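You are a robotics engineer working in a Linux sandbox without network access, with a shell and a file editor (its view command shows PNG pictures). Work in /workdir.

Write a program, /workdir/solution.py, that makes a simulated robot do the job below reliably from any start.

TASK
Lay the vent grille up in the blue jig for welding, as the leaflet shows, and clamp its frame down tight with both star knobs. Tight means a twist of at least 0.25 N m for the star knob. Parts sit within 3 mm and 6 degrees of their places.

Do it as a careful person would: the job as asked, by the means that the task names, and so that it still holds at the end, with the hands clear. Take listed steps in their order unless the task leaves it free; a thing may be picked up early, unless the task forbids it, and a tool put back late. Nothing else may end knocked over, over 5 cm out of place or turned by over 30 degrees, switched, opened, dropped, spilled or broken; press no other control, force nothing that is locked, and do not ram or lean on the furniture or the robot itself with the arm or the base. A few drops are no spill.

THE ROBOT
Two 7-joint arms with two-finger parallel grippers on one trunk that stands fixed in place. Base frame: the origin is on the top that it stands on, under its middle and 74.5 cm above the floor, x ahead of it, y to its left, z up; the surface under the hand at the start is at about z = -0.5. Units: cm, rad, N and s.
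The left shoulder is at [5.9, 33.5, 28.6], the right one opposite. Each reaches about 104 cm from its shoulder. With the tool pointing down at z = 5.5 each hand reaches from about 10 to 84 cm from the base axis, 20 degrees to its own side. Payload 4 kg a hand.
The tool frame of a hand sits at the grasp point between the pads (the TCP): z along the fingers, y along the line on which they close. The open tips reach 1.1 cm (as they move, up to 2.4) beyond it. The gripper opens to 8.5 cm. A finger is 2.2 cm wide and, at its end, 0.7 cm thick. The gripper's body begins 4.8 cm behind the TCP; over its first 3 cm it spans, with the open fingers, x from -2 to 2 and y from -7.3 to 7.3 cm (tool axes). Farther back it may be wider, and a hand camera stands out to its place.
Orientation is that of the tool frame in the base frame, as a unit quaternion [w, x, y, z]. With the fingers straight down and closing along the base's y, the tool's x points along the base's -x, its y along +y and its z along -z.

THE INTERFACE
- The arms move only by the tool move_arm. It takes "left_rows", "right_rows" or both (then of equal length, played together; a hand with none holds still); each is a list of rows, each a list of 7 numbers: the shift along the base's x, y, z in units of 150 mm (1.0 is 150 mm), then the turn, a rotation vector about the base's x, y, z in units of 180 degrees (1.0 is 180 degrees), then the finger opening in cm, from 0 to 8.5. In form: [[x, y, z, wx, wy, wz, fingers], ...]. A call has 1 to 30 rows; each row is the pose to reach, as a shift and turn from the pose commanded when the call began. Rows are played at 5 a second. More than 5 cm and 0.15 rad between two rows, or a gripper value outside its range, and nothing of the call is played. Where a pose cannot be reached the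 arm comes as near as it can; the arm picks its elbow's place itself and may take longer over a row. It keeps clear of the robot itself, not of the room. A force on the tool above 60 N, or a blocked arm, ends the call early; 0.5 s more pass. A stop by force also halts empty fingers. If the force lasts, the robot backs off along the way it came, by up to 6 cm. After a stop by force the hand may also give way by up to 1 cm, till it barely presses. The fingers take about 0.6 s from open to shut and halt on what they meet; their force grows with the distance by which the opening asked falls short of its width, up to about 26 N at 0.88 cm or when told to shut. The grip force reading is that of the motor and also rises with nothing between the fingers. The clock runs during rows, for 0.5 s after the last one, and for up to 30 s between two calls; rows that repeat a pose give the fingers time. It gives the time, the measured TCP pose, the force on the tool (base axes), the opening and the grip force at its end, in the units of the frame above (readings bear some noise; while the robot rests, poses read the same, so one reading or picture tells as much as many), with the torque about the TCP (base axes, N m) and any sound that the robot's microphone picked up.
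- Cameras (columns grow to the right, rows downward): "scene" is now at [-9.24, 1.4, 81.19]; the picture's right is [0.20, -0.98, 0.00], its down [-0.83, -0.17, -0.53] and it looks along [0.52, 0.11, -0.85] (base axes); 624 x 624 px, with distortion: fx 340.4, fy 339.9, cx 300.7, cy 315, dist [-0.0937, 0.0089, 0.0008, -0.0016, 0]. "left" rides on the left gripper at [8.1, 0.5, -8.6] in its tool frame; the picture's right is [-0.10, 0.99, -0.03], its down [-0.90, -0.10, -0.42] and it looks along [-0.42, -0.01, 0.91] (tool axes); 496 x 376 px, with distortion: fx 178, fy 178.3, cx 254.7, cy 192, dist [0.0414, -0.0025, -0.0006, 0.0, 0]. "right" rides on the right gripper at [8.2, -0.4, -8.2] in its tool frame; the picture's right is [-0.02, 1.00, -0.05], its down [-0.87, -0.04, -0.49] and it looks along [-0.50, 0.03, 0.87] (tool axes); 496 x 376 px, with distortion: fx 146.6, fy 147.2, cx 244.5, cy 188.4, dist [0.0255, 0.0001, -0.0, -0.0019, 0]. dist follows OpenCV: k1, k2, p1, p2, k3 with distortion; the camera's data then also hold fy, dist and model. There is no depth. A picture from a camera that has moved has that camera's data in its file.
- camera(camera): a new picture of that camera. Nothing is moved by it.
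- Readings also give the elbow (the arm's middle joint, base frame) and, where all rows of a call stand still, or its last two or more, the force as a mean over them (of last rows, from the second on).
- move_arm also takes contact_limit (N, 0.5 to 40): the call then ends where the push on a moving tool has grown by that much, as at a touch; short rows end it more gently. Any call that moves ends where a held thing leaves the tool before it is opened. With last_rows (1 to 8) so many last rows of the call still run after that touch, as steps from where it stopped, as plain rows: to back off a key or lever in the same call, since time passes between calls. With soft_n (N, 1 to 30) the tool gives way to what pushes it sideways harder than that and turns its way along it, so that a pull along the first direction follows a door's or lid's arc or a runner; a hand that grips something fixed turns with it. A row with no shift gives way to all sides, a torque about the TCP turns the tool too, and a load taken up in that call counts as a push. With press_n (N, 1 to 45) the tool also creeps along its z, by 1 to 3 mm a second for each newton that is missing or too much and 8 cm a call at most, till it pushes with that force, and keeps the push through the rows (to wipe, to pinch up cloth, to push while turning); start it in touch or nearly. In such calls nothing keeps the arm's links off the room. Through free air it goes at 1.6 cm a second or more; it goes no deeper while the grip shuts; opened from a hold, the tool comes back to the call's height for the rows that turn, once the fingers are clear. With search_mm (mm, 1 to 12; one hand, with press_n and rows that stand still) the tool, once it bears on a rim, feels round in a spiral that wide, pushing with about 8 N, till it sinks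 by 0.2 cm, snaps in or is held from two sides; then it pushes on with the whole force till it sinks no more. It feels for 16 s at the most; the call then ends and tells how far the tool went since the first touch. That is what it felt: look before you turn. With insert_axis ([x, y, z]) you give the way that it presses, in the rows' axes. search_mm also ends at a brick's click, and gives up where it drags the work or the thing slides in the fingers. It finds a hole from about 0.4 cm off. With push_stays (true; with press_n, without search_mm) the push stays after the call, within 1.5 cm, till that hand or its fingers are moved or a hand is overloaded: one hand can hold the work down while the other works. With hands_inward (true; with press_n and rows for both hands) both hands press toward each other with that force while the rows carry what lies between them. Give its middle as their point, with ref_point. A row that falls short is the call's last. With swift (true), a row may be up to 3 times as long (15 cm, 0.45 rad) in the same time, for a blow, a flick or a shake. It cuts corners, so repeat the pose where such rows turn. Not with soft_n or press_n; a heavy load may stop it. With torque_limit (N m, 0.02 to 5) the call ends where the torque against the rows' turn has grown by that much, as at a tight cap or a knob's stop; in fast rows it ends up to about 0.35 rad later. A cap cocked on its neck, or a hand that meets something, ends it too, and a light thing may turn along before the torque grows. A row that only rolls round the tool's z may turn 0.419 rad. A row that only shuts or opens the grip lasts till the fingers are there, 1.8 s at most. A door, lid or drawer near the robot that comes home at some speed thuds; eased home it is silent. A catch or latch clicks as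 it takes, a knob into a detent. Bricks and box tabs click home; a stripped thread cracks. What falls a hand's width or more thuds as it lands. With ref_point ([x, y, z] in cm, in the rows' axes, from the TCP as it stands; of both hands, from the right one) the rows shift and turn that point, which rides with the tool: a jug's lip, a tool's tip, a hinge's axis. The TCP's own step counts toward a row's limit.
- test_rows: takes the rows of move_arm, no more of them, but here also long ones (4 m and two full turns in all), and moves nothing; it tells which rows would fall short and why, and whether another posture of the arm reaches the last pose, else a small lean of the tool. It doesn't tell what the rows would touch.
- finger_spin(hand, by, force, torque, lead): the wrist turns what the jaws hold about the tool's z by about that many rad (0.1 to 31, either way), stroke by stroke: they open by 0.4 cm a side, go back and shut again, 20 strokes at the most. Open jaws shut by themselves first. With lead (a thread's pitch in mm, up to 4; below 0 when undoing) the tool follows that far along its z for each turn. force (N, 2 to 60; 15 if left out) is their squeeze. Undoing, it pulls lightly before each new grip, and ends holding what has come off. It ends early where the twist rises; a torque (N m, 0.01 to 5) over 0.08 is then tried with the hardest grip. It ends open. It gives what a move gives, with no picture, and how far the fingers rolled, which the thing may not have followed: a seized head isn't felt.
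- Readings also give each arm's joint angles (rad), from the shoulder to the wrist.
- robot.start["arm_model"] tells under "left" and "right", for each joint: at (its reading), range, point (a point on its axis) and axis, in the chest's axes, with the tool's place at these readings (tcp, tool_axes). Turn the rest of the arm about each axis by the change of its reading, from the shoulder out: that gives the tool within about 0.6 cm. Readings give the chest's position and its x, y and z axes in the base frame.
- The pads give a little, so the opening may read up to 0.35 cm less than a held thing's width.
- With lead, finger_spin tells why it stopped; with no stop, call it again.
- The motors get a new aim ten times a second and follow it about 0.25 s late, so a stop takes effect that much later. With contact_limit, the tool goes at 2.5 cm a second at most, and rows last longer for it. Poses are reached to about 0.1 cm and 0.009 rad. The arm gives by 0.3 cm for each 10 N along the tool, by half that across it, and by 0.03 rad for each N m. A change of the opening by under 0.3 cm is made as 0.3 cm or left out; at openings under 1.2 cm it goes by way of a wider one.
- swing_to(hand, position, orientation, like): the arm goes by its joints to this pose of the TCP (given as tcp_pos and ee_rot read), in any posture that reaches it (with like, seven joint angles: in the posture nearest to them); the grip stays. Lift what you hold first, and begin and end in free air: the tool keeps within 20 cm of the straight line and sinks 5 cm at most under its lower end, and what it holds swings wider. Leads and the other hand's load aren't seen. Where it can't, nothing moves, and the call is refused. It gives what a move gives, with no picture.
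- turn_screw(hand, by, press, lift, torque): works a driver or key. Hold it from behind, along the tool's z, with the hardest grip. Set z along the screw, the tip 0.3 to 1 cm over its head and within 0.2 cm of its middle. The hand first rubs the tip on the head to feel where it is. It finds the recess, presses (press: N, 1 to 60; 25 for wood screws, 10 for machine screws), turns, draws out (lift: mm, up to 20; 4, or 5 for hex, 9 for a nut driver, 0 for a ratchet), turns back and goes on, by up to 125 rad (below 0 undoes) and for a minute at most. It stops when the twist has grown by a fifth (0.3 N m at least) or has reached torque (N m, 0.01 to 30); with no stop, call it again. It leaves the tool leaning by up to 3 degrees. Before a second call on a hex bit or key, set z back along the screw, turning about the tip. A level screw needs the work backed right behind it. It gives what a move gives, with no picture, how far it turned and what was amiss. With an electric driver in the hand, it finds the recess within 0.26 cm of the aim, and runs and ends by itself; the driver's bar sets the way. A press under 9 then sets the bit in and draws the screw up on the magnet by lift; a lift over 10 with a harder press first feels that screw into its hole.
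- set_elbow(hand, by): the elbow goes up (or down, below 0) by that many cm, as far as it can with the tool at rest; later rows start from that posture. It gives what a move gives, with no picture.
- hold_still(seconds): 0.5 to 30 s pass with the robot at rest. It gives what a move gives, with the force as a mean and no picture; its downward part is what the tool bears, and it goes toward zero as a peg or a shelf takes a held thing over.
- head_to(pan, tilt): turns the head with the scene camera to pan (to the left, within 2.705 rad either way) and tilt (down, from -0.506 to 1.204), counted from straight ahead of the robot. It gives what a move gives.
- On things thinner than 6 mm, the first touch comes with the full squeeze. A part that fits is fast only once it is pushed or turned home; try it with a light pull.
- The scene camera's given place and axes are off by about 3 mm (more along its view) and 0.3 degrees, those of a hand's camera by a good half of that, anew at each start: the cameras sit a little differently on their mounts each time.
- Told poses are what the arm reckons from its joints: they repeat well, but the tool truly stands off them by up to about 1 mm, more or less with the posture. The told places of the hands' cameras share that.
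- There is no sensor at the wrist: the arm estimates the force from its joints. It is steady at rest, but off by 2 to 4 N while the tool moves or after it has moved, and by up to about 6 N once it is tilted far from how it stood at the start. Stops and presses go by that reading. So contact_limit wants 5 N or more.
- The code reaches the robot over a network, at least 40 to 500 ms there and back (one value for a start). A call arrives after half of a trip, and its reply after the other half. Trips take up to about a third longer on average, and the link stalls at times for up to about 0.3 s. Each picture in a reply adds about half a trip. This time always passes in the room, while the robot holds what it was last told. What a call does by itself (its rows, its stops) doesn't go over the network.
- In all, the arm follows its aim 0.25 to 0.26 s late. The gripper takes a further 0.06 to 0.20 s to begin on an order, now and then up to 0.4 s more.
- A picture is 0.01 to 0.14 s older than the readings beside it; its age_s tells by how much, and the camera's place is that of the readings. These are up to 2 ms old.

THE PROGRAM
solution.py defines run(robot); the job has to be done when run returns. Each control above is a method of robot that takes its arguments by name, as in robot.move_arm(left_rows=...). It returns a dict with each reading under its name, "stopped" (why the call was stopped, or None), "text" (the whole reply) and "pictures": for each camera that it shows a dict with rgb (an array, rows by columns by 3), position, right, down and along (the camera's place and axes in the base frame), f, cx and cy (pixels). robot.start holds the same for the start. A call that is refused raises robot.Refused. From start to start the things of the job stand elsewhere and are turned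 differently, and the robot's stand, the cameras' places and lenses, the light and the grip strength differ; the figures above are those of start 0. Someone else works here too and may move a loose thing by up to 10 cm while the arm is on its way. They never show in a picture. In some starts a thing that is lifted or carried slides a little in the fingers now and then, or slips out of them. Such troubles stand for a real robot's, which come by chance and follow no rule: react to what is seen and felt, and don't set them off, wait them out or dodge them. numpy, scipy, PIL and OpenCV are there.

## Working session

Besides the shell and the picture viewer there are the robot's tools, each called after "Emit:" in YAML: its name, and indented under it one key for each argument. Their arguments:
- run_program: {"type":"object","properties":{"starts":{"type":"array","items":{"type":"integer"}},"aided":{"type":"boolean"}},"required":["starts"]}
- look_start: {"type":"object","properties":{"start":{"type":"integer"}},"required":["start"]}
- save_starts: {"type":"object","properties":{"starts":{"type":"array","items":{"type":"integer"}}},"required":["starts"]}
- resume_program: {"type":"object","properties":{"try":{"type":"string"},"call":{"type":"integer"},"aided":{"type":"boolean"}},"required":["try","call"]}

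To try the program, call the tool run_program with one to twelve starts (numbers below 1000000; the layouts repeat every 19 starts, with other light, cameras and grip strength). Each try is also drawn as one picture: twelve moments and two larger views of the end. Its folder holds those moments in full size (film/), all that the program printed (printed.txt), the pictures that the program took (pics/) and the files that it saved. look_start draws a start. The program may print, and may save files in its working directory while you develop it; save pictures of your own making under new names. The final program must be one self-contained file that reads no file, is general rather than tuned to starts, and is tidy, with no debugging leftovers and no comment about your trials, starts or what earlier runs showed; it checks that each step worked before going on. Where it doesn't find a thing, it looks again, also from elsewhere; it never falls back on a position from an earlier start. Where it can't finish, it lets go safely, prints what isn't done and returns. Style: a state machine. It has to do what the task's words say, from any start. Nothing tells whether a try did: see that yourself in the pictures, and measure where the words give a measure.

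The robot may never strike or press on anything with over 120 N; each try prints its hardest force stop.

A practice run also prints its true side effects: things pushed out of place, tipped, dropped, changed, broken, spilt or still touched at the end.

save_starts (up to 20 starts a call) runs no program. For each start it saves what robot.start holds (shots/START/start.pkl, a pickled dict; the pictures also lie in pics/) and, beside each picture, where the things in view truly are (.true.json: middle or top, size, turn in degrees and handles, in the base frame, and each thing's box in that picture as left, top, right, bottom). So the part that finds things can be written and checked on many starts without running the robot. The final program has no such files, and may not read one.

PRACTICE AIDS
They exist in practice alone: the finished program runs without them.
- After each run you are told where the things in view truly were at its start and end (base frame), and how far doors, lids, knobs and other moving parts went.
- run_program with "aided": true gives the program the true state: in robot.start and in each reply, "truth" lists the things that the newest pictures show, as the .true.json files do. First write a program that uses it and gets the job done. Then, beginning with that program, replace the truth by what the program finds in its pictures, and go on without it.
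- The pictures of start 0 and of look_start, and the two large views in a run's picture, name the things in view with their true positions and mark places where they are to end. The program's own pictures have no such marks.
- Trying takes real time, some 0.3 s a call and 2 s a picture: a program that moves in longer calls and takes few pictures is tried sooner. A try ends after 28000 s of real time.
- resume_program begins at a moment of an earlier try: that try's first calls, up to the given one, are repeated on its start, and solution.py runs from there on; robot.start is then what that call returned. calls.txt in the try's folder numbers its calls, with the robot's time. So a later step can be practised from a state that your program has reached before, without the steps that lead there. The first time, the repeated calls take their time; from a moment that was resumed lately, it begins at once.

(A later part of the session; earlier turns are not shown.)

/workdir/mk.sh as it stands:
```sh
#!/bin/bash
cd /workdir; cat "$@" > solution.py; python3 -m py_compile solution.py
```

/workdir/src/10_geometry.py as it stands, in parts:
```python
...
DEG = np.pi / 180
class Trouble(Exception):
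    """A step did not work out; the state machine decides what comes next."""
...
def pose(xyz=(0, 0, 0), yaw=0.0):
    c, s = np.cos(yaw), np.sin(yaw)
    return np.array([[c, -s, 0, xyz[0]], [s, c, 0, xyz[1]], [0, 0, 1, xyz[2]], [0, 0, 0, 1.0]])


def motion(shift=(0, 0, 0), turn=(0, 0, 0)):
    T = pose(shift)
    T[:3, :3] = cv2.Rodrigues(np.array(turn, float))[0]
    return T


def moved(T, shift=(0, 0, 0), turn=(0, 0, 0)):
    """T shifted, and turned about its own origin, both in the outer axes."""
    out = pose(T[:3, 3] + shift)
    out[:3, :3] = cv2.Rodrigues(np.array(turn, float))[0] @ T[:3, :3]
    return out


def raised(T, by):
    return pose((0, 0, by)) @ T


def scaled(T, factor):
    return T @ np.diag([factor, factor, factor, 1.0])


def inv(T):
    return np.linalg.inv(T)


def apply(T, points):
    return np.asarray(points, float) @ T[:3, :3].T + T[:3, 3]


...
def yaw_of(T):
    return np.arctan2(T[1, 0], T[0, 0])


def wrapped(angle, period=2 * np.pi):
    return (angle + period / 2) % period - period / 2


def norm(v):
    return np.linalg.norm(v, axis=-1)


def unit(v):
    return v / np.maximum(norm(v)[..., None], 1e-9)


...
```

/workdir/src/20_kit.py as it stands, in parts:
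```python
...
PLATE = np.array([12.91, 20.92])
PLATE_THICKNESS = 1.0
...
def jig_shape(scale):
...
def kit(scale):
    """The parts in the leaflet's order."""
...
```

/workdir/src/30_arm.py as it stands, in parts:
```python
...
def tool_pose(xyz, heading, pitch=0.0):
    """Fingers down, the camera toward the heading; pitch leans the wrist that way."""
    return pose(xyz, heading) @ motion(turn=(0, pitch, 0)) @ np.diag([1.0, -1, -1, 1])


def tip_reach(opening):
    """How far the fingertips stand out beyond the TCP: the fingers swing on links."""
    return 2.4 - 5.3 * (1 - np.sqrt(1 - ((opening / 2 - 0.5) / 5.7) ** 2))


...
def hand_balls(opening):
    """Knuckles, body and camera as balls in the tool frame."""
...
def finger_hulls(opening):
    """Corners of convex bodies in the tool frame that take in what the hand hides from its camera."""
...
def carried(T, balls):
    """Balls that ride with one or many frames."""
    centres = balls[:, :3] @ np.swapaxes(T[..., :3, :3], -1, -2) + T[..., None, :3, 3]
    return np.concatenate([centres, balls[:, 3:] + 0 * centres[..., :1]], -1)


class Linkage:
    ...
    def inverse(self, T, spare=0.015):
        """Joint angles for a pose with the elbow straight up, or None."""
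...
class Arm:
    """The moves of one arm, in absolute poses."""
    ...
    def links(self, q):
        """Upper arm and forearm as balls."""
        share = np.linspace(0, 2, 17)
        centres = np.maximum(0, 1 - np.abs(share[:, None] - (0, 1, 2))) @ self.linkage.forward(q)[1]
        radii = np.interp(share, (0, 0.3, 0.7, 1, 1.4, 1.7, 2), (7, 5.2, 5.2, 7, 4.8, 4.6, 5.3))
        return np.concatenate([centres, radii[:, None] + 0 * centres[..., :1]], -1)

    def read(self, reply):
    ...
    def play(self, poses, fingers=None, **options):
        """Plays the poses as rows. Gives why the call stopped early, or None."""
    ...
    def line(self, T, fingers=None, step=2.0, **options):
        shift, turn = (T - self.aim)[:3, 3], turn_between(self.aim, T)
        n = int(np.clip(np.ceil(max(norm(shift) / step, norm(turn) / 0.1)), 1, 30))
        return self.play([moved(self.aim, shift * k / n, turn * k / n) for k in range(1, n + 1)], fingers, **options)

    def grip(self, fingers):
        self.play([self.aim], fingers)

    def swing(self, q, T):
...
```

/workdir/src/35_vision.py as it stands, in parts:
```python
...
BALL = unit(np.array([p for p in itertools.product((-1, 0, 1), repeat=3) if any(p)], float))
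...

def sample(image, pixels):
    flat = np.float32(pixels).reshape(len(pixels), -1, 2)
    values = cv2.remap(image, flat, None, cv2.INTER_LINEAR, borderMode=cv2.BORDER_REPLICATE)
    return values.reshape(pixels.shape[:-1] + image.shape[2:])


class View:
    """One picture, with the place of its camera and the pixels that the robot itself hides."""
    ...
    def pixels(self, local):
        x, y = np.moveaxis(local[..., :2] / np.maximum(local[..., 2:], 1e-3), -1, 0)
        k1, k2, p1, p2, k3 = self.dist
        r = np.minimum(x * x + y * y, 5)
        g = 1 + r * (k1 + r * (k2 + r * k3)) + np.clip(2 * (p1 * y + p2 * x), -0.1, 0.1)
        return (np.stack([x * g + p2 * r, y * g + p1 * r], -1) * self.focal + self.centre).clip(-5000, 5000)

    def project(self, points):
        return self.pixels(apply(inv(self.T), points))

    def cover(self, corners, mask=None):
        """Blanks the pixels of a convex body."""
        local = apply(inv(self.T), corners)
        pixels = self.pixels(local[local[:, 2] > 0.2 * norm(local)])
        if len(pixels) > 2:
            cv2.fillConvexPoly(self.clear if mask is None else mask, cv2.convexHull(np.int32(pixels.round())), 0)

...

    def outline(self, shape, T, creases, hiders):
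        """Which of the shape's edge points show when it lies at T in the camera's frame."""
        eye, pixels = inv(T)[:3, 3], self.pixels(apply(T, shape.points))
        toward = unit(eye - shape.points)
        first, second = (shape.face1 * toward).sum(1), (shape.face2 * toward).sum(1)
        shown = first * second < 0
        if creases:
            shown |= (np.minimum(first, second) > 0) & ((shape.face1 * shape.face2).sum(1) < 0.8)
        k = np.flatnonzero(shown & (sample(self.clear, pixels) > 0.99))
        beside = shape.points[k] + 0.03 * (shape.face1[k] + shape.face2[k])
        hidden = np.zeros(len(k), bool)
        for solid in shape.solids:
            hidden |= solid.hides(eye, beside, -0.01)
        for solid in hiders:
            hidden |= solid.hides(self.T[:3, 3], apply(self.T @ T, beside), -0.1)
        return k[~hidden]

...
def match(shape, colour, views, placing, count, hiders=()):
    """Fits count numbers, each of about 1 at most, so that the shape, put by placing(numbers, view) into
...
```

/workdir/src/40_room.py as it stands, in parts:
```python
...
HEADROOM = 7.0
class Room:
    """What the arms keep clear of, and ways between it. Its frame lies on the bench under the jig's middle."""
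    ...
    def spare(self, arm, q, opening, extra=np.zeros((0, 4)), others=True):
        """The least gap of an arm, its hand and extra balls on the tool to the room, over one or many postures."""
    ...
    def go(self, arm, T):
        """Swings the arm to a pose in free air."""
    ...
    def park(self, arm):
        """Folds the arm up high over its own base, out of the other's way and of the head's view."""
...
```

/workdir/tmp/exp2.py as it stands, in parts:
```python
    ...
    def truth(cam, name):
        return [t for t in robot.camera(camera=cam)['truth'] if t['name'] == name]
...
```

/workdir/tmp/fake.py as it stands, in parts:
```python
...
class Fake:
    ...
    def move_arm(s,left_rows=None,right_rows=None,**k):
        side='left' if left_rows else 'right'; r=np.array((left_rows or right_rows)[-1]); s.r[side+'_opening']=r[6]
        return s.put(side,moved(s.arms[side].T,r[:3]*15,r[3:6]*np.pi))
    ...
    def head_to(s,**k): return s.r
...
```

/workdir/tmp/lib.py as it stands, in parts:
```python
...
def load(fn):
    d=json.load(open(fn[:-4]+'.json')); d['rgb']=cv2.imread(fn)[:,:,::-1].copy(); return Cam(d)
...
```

```bash
cd /workdir; python3 - <<'EOF'
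s=open('src/35_vision.py').read()
s=s.replace("r = np.minimum(x * x + y * y, 5)","r = np.minimum(x * x + y * y, 1.4 * norm(self.centre / self.focal) ** 2)")
s=s.replace('''    def outline(self''','''    def read(self, image, points):
        """An image's values at points of the room, and whether those are in sight."""
        pixels = self.project(points)
        return sample(image, pixels), sample(self.clear, pixels) > 0.99

    def outline(self''')
s=s.replace('''def sample(image''','''def grid(frame, x, y, step):
    """Points of a frame's xy plane; rows run along its x."""
    u, v = np.meshgrid(np.arange(x[0], x[1] + step / 2, step), np.arange(y[0], y[1] + step / 2, step))
    return apply(frame, np.dstack([u, v, 0 * u]))


def sample(image''')
open('src/35_vision.py','w').write(s)
EOF
cat > src/50_station.py <<'EOF'


# ---------------------------------------------------------------- the work station

class Station:
    """The robot's arms and cameras, and the fixed things: jig, leaflet and room."""

    def __init__(self, robot):
        self.robot = robot
        self.arms = [Arm(robot, 'left'), Arm(robot, 'right')]
        self.mount = {camera: np.eye(4) for camera in ('scene', 'left', 'right')}
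        self.white = {camera: np.ones(3) for camera in self.mount}
        self.jig = self.scale = self.room = self.jig_shape = None

    def other(self, arm):
        return self.arms[arm is self.arms[0]]

    def look(self, arm=None):
        """A new picture from an arm's camera or the head's."""
        camera = arm.side if arm else 'scene'
        view = View(self.robot.camera(camera=camera)['pictures'][camera], self.mount[camera], self.white[camera])
        for each in self.arms:
            for hull in finger_hulls(each.opening):
                view.cover(apply(each.T, hull))
            balls = each.links(each.q)
            for *centre, radius in balls if each is arm else np.vstack([balls, carried(each.T, hand_balls(each.opening))]):
                view.cover(centre + radius * BALL)
        for solid in self.room.trunk if self.room else ():
            view.cover(solid.corners[solid.corners[:, 2] < 60])
        return view

    def bring(self, arm, T):
        """Takes an arm to a pose, with the other one out of the way."""
        self.room.park(self.other(arm))
        self.room.go(arm, T)

    def look_at(self, arms, target, distance, heading, pitch):
        """A hand's picture of a place, from as near to the given side as the room allows."""
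        tries = itertools.product(arms, range(-180, 180, 15), range(-30, 31, 10), (0, 4, 9))
        for arm, turn, lean, more in sorted(tries, key=lambda t: arms.index(t[0]) * 60 + abs(t[1]) + 2 * abs(t[2] - pitch) + 3 * t[3]):
            T = tool_pose(target, heading + turn * DEG, lean * DEG) @ pose((-1, 0, -distance - more))
            q = arm.linkage.inverse(T)
            if q is not None and T[2, 3] > self.room.level + HEADROOM + 2 and self.room.spare(arm, q, 8.5, others=False) > 2:
                self.bring(arm, T)
                arm.grip(8.5)
                return self.look(arm)
        raise Trouble('no hand can get a look at that place')

    def balance(self, camera, views):
        """Takes the bench's grey as white for a camera."""
        bench = grid(self.room.frame, (-35, 22), (-55, 55), 1.0)
        beside = np.any(np.abs(apply(inv(self.jig), bench)[..., :2]) > PLATE + 3, -1)
        rgb = np.vstack([values[seen & beside] for values, seen in (view.read(view.rgb, bench) for view in views)])
        white = np.median((rgb + 1) / (rgb.mean(1, keepdims=True) + 1), 0)
        self.white[camera] *= white
        for view in views:
            view.rgb /= white

    def spot_jig(self, view):
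        """Finds the blue plate and the leaflet behind it in a picture of the head's. Says whether it did."""
        points = grid(np.eye(4), (-5, 95), (-80, 80), 0.25)
        rgb, seen = view.read(cv2.GaussianBlur(view.rgb, (0, 0), 1), points)
        blue = np.log((rgb[..., 2] + 4) / (rgb[..., 0] + 4))
        mask = cv2.morphologyEx(np.uint8(blue > np.median(blue[seen]) + 0.25), cv2.MORPH_OPEN, np.ones((5, 5)))
        labels, count = ndimage.label(mask)
        if not count:
            return False
        middle, sides, angle = cv2.minAreaRect(np.float32(points[labels == 1 + np.bincount(labels[labels > 0] - 1).argmax(), :2]))
        scales = (np.sort(sides) - 0.2) / PLATE / 2
        if np.any(np.abs(scales - 1) > 0.15) or abs(scales[0] - scales[1]) > 0.07:
            return False
        self.scale = scales[1]
        self.jig = pose((*middle, 0.4), wrapped((angle + 90 * (sides[0] > sides[1])) * DEG, np.pi))
        self.room = Room(self.arms, raised(self.jig, -PLATE_THICKNESS), self.spot_leaflet(view))
        return True

    def spot_leaflet(self, view):
        """The leaflet is a bright sheet that leans back behind the jig. Gives its foot and its two sides."""
        wide, high = np.linspace(-20, 20, 20), np.linspace(1, 28, 20)
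        rims = [[(y, inset) for y in wide] + [(side * (21 - inset), z) for side in (1, -1) for z in high] for inset in (0.4, -0.4)]
        rims = np.array(rims) @ [(0, 1, 0), (0.24, 0, 0.97)]
        places = grid(np.eye(4), (19, 31), (-15, 20), 0.25).reshape(-1, 1, 1, 3)
        light, seen = view.read(np.log(view.rgb.mean(2) + 8), apply(raised(self.jig, -PLATE_THICKNESS), places + rims))
        foot, middle, _ = places[((light[:, 0] - light[:, 1]).clip(-0.3, 0.3) * seen.all(1)).sum(1).argmax()].ravel()
        return foot - 0.3, middle - 21.3, middle + 21.3

    def calibrate(self, arm):
        """Looks at the empty jig from all sides. Sets the camera's mount; gives the jig's x, y, z, yaw and scale."""
        sides = [(20, 20, 10, 5), (110, -20, 14, 0), (200, -20, 9, -8), (290, 20, 9, -6), (335, 0, 19, 0)]
        home = np.arctan2(*(arm.linkage.base - self.jig[:2, 3])[::-1])
        views = [self.look_at([arm], apply(self.jig, (0, y, 0)), distance, home + heading * DEG, pitch)
                 for heading, pitch, distance, y in sides]
        self.balance(arm.side, views)
        shape = jig_shape(1.0)
        guess = np.r_[self.jig[:3, 3], yaw_of(self.jig), self.scale, np.zeros(6)]
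        for doubt in (0.7, 0.2):
            spread = np.r_[np.array([1, 1, 1, 0.012, 0.02]) * doubt, 0.15, 0.15, 0.2, 0.003, 0.003, 0.003]

            def placing(x, view):
                p = guess + x * spread
                return inv(view.told @ motion(p[5:8], p[8:])) @ scaled(pose(p[:3], p[3]), p[4])

            x, support, _ = match(shape, 'blue', views, placing, 11)
            guess = guess + x * spread
        if support < 0.4:
            raise Trouble('the %s camera does not make out the jig' % arm.side)
        self.mount[arm.side] = motion(guess[5:8], guess[8:])
        return guess[:5]

    def measure_jig(self):
        """Measures the jig with both hands, and sets the head's camera true by it."""
        *place, yaw, self.scale = np.mean([self.calibrate(arm) for arm in self.arms], 0)
        self.jig, self.jig_shape = pose(place, yaw), jig_shape(self.scale)
        for arm in self.arms:
            self.room.park(arm)
        view = self.look()
        self.balance('scene', [view])

        def mount(x):
            return motion(x[:3] * (0.3, 0.3, 0.5), x[3:] * 0.006)

        x, support, _ = match(self.jig_shape, 'blue', [view], lambda x, v: inv(v.told @ mount(x)) @ self.jig, 6)
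        self.mount['scene'] = mount(x * (support > 0.2))
        view.T = view.told @ self.mount['scene']
        self.room = Room(self.arms, raised(self.jig, -PLATE_THICKNESS * self.scale), self.spot_leaflet(view))
        return view
EOF
python3 - <<'EOF'
s=open('/workdir/src/30_arm.py').read()
s=s.replace('''        self.play([self.aim], fingers)
''','''        if abs(fingers - self.fingers) > 0.05:
            self.play([self.aim], fingers)
''')
open('/workdir/src/30_arm.py','w').write(s)
EOF
cat > tmp/dbg.py <<'EOF'


# ---- development only
import pickle, time
np.set_printoptions(precision=3, suppress=True, linewidth=200)
LOG = []
_look, _match, _cal = Station.look, match, Station.calibrate
def look(self, arm=None):
    cam = self.robot.camera
    box_ = {}
    class P:
        def camera(s, camera): box_['r'] = cam(camera=camera); return box_['r']
    real, self.robot = self.robot, P()
    try: v = _look(self, arm)
    finally: self.robot = real
    name = arm.side if arm else 'scene'
    v.truth = box_['r'].get('truth'); v.n = len(LOG); LOG.append(1)
    p = dict(box_['r']['pictures'][name]); p['rgb'] = cv2.imencode('.png', p['rgb'])[1]
    pickle.dump(dict(p=p, cam=name, mount=self.mount[name], white=self.white[name], clear=cv2.imencode('.png', np.uint8(v.clear))[1], truth=v.truth,
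                     jig=self.jig, scale=self.scale, tool=arm.T if arm else None, note=getattr(self, 'note', None)), open('v%03d.pkl' % v.n, 'wb'))
    return v
Station.look = look
def calibrate(self, arm):
    t = time.time(); r = _cal(self, arm); print('CAL', arm.side, r.round(4).tolist(), self.mount[arm.side][:3, 3], self.white[arm.side], round(time.time() - t)); return r
Station.calibrate = calibrate
EOF
cat > tmp/exp3.py <<'EOF'


def run(robot):
    t0 = time.time()
    st = Station(robot); L, R = arms = st.arms
    print('spot', st.spot_jig(st.look()), st.jig[:3, 3], st.scale, st.room.leaflet.made_of[:3])
    robot.head_to(pan=float(np.arctan2(st.jig[1, 3], st.jig[0, 3] + 9)), tilt=1.05)
    v = st.measure_jig(); room, J, S = st.room, st.jig, st.scale
    print('jig', J[:3, 3], S, room.level, 'true', v.truth[0]['foot_top_z'], v.truth[0]['size'][0] / 29.1, st.mount['scene'][:3, 3], room.leaflet.made_of[:3], time.time() - t0)
    st.note = 'survey'; v = st.look()
    names = ['long frame tube', 'short frame tube', 'long notched bar', 'short notched bar', 'gilt ring', 'clamp bar', 'star knob']
    kinds = dict(zip(names, kit(S)))
    rng = np.random.default_rng(int(S * 1e4))
    bars = [t for t in v.truth if 'notched' in t['name']]
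    c = np.mean([t['centre'] for t in bars], 0); st.note = 'rack'
    for h, p in ((0, -20), (180, -20), (90, 0)): st.look_at([R, L], c, 15, (bars[0]['yaw'] + h) * DEG, p)
    todo = bars[::-1] + [t for t in v.truth if t['name'] == 'star knob'] + [t for t in v.truth if t['name'] == 'gilt ring'][-2:] + [t for t in v.truth if t['name'] == 'clamp bar'][:1] + v.truth[:2]
    for t in todo:
      try:
        K = kinds[t['name']]
        P = pose(t['centre'], t['yaw'] * DEG); w = 2 * K.half[1] if K.sort != 'knob' else 3.6 * S; op = min(8.5, w + 1.2); best = None
        tipz = dict(tube=-0.5, bar=-0.5, ring=0.0, clamp=-0.25, knob=-0.1)[K.sort]
        for a, k, pitch in itertools.product(arms, range(0, K.turns, 3 if K.turns == 24 else 1), (0, 15, -15, 25, -30)):
            cost = abs(pitch) / 10 + norm(P[:2, 3] - a.linkage.base) / 14
            if best and cost > best[0]: continue
            G = pose((0, 0, 0), 2 * np.pi * k / K.turns) @ tool_pose((0, 0, tipz + 1.1 * abs(np.sin(pitch * DEG))), 0, pitch * DEG) @ pose((0, 0, -tip_reach(w)))
            ok = lambda T: (lambda q: q is not None and room.spare(a, q, op, others=False) > 0.7)(a.linkage.inverse(T))
            if ok(P @ G) and ok(raised(P @ G, 7)): best = cost, a, G
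        if not best: print('no plan', t['name']); continue
        _, a, G = best; hov = raised(P @ G, 7)
        st.bring(a, hov); a.grip(op)
        if a.line(P @ G, contact_limit=10): a.line(hov); continue
        a.grip(0); a.line(hov)
        if abs(a.opening - w) > .3: print('missed'); a.grip(op); continue
        a.load = np.c_[apply(inv(G), [(x, 0, 0) for x in np.linspace(-1, 1, 9) * (K.half[0] - K.half[1])]), [max(K.half[1:])] * 9]
        way = (J - P)[:3, 3] * (1, 1, 0)
        for _ in range(30):
            D = moved(hov, way * rng.uniform(0, 1) + np.r_[rng.normal(size=2) * 4, 0], (0, 0, rng.uniform(-1, 1))); q = a.linkage.inverse(D)
            if q is not None and room.spare(a, q, 8, a.load) > 5: break
        else: D = hov; way = way * 0
        try:
            room.go(a, D)
            n = 5; v_ = unit(way) * rng.uniform(0, 1.5) / 15
            a.read(robot.move_arm(**{a.side + '_rows': [[*(v_ * (i + 1)), 0, 0, 0, 0 if i < 2 else op] for i in range(n)]})); a.aim = a.T; a.fingers = op
        except Trouble as e: print('natural', e)
        a.load = np.zeros((0, 4)); Q = a.T @ inv(G); c = np.r_[Q[:2, 3], room.level + 1.5]
        st.note = ('drop', K.name, Q)
        vs = [st.look_at([a, st.other(a)], c, d, yaw_of(Q @ G) + h * DEG, p) for h, p, d in ((0, -20, 16), (90, 0, 11), (-90, 0, 11))]
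        ts = [x for x in vs[0].truth if x['name'] == t['name']]
        print('DROP', vs[0].n, min(ts, key=lambda x: norm(np.array(x['centre']) - c)) if ts else None, c, round(yaw_of(Q) / DEG))
      except Trouble as e: print('TROUBLE', e)
    for a in arms: room.park(a)
    st.note = 'end'; st.look(); print(time.time() - t0)
EOF
./mk.sh src/[1-5]* tmp/dbg.py tmp/exp3.py; cd tmp; cat > t.py <<'EOF'
exec(open('/workdir/tmp/fake.py').read().split("if __name__")[0])
L=json.load(open('layouts.json'))
for n in range(38):
    f=Fake(n); st=Station(f); ok=st.spot_jig(_look(st))
    j=L[str(n%19)]['jig']
    print(n,ok,ok and ((st.jig[:2,3]-j[:2]),round(st.scale-j[3],3),st.room.leaflet.made_of[0][0][0],st.room.leaflet.made_of[1]+21.3))
    if n<19 and ok:
        Station.look=lambda s,a=None:None
        for a in st.arms:
            try: _cal(st,a)
            except AttributeError: pass
        for a in st.arms: st.room.park(a)
        print('   calls',f.calls,[a.q[0].round(2) for a in st.arms])
EOF
python3 t.py | sed 's/np.float64//g; s/array//g'
```

```text
0 True (([ 0.089, -0.005]), (-0.005), (25.95), (0.75))
   calls 26 [(-0.87), (-1.31)]
1 True (([0.477, 0.125]), (0.009), (24.45), (2.0))
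   calls 26 [(-1.31), (-1.31)]
2 True (([-0.122, -0.052]), (0.006), (22.45), (3.0))
   calls 25 [(-1.31), (-1.31)]
3 True (([0.279, 0.528]), (0.008), (26.7), (0.0))
   calls 26 [(-1.31), (-1.31)]
4 True (([-0.561, -0.027]), (0.019), (23.95), (-0.25))
   calls 27 [(-1.31), (-1.31)]
5 True (([-0.133, -0.181]), (0.013), (25.7), (0.25))
   calls 24 [(-0.44), (-1.31)]
6 True (([ 0.415, -0.215]), (0.006), (25.45), (6.0))
   calls 26 [(-1.31), (-1.31)]
7 True (([0.075, 0.505]), (0.008), (26.2), (-0.75))
   calls 29 [(-1.31), (-1.31)]
8 True (([0.524, 0.095]), (0.005), (25.2), (-0.75))
   calls 25 [(-0.43), (-1.31)]
9 True (([-0.095,  0.21 ]), (-0.003), (22.45), (3.0))
   calls 27 [(-1.31), (-1.31)]
10 True (([ 0.279, -0.11 ]), (0.003), (25.95), (-1.25))
   calls 24 [(0.0), (-1.31)]
11 True (([0.024, 0.207]), (0.008), (25.95), (0.0))
   calls 26 [(-1.31), (-1.31)]
12 True (([-0.137,  0.189]), (-0.006), (25.45), (2.25))
   calls 30 [(-1.31), (-1.31)]
13 True (([0.254, 0.159]), (0.006), (25.95), (-0.75))
   calls 26 [(-0.87), (-1.31)]
14 True (([0.746, 0.091]), (0.011), (28.7), (0.75))
   calls 26 [(-1.31), (-1.31)]
15 True (([-0.16 , -0.003]), (-0.004), (23.7), (5.25))
   calls 27 [(-0.87), (-1.31)]
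16 True (([ 0.069, -0.196]), (0.008), (25.95), (-0.75))
   calls 24 [(0.0), (-1.31)]
17 True (([ 0.131, -0.194]), (0.005), (24.45), (0.25))
   calls 24 [(0.0), (-1.31)]
18 True (([0.59 , 0.364]), (0.018), (25.45), (-2.5))
   calls 25 [(-1.31), (-1.31)]
19 True (([0.289, 0.015]), (0.009), (26.45), (0.5))
20 True (([0.329, 0.004]), (0.001), (24.45), (2.0))
21 True (([0.93 , 0.022]), (0.011), (23.2), (2.75))
22 True (([ 0.244, -0.492]), (0.007), (26.7), (0.25))
23 True (([0.979, 0.272]), (0.013), (23.95), (2.25))
24 True (([0.467, 0.157]), (0.007), (25.7), (0.25))
25 True (([-0.666,  0.189]), (-0.006), (25.2), (6.25))
26 True (([ 0.054, -0.475]), (-0.005), (26.2), (-0.75))
27 True (([-0.293, -0.116]), (0.004), (24.95), (-0.75))
28 True (([-0.143, -0.35 ]), (0.013), (22.45), (3.0))
29 True (([ 0.458, -0.09 ]), (0.025), (26.45), (-1.75))
30 True (([ 0.446, -0.201]), (0.001), (25.95), (0.0))
31 True (([ 0.011, -0.149]), (0.01), (25.7), (2.5))
32 True (([ 0.445, -0.065]), (0.006), (26.2), (-0.5))
33 True (([0.145, 0.183]), (0.01), (29.95), (1.0))
34 True (([ 0.054, -0.013]), (0.003), (23.95), (5.5))
35 True (([0.135, 0.19 ]), (0.004), (25.95), (-0.75))
36 True (([-0.051,  0.127]), (0.002), (23.95), (0.0))
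37 True (([ 0.266, -0.207]), (0.018), (25.45), (-2.25))
```

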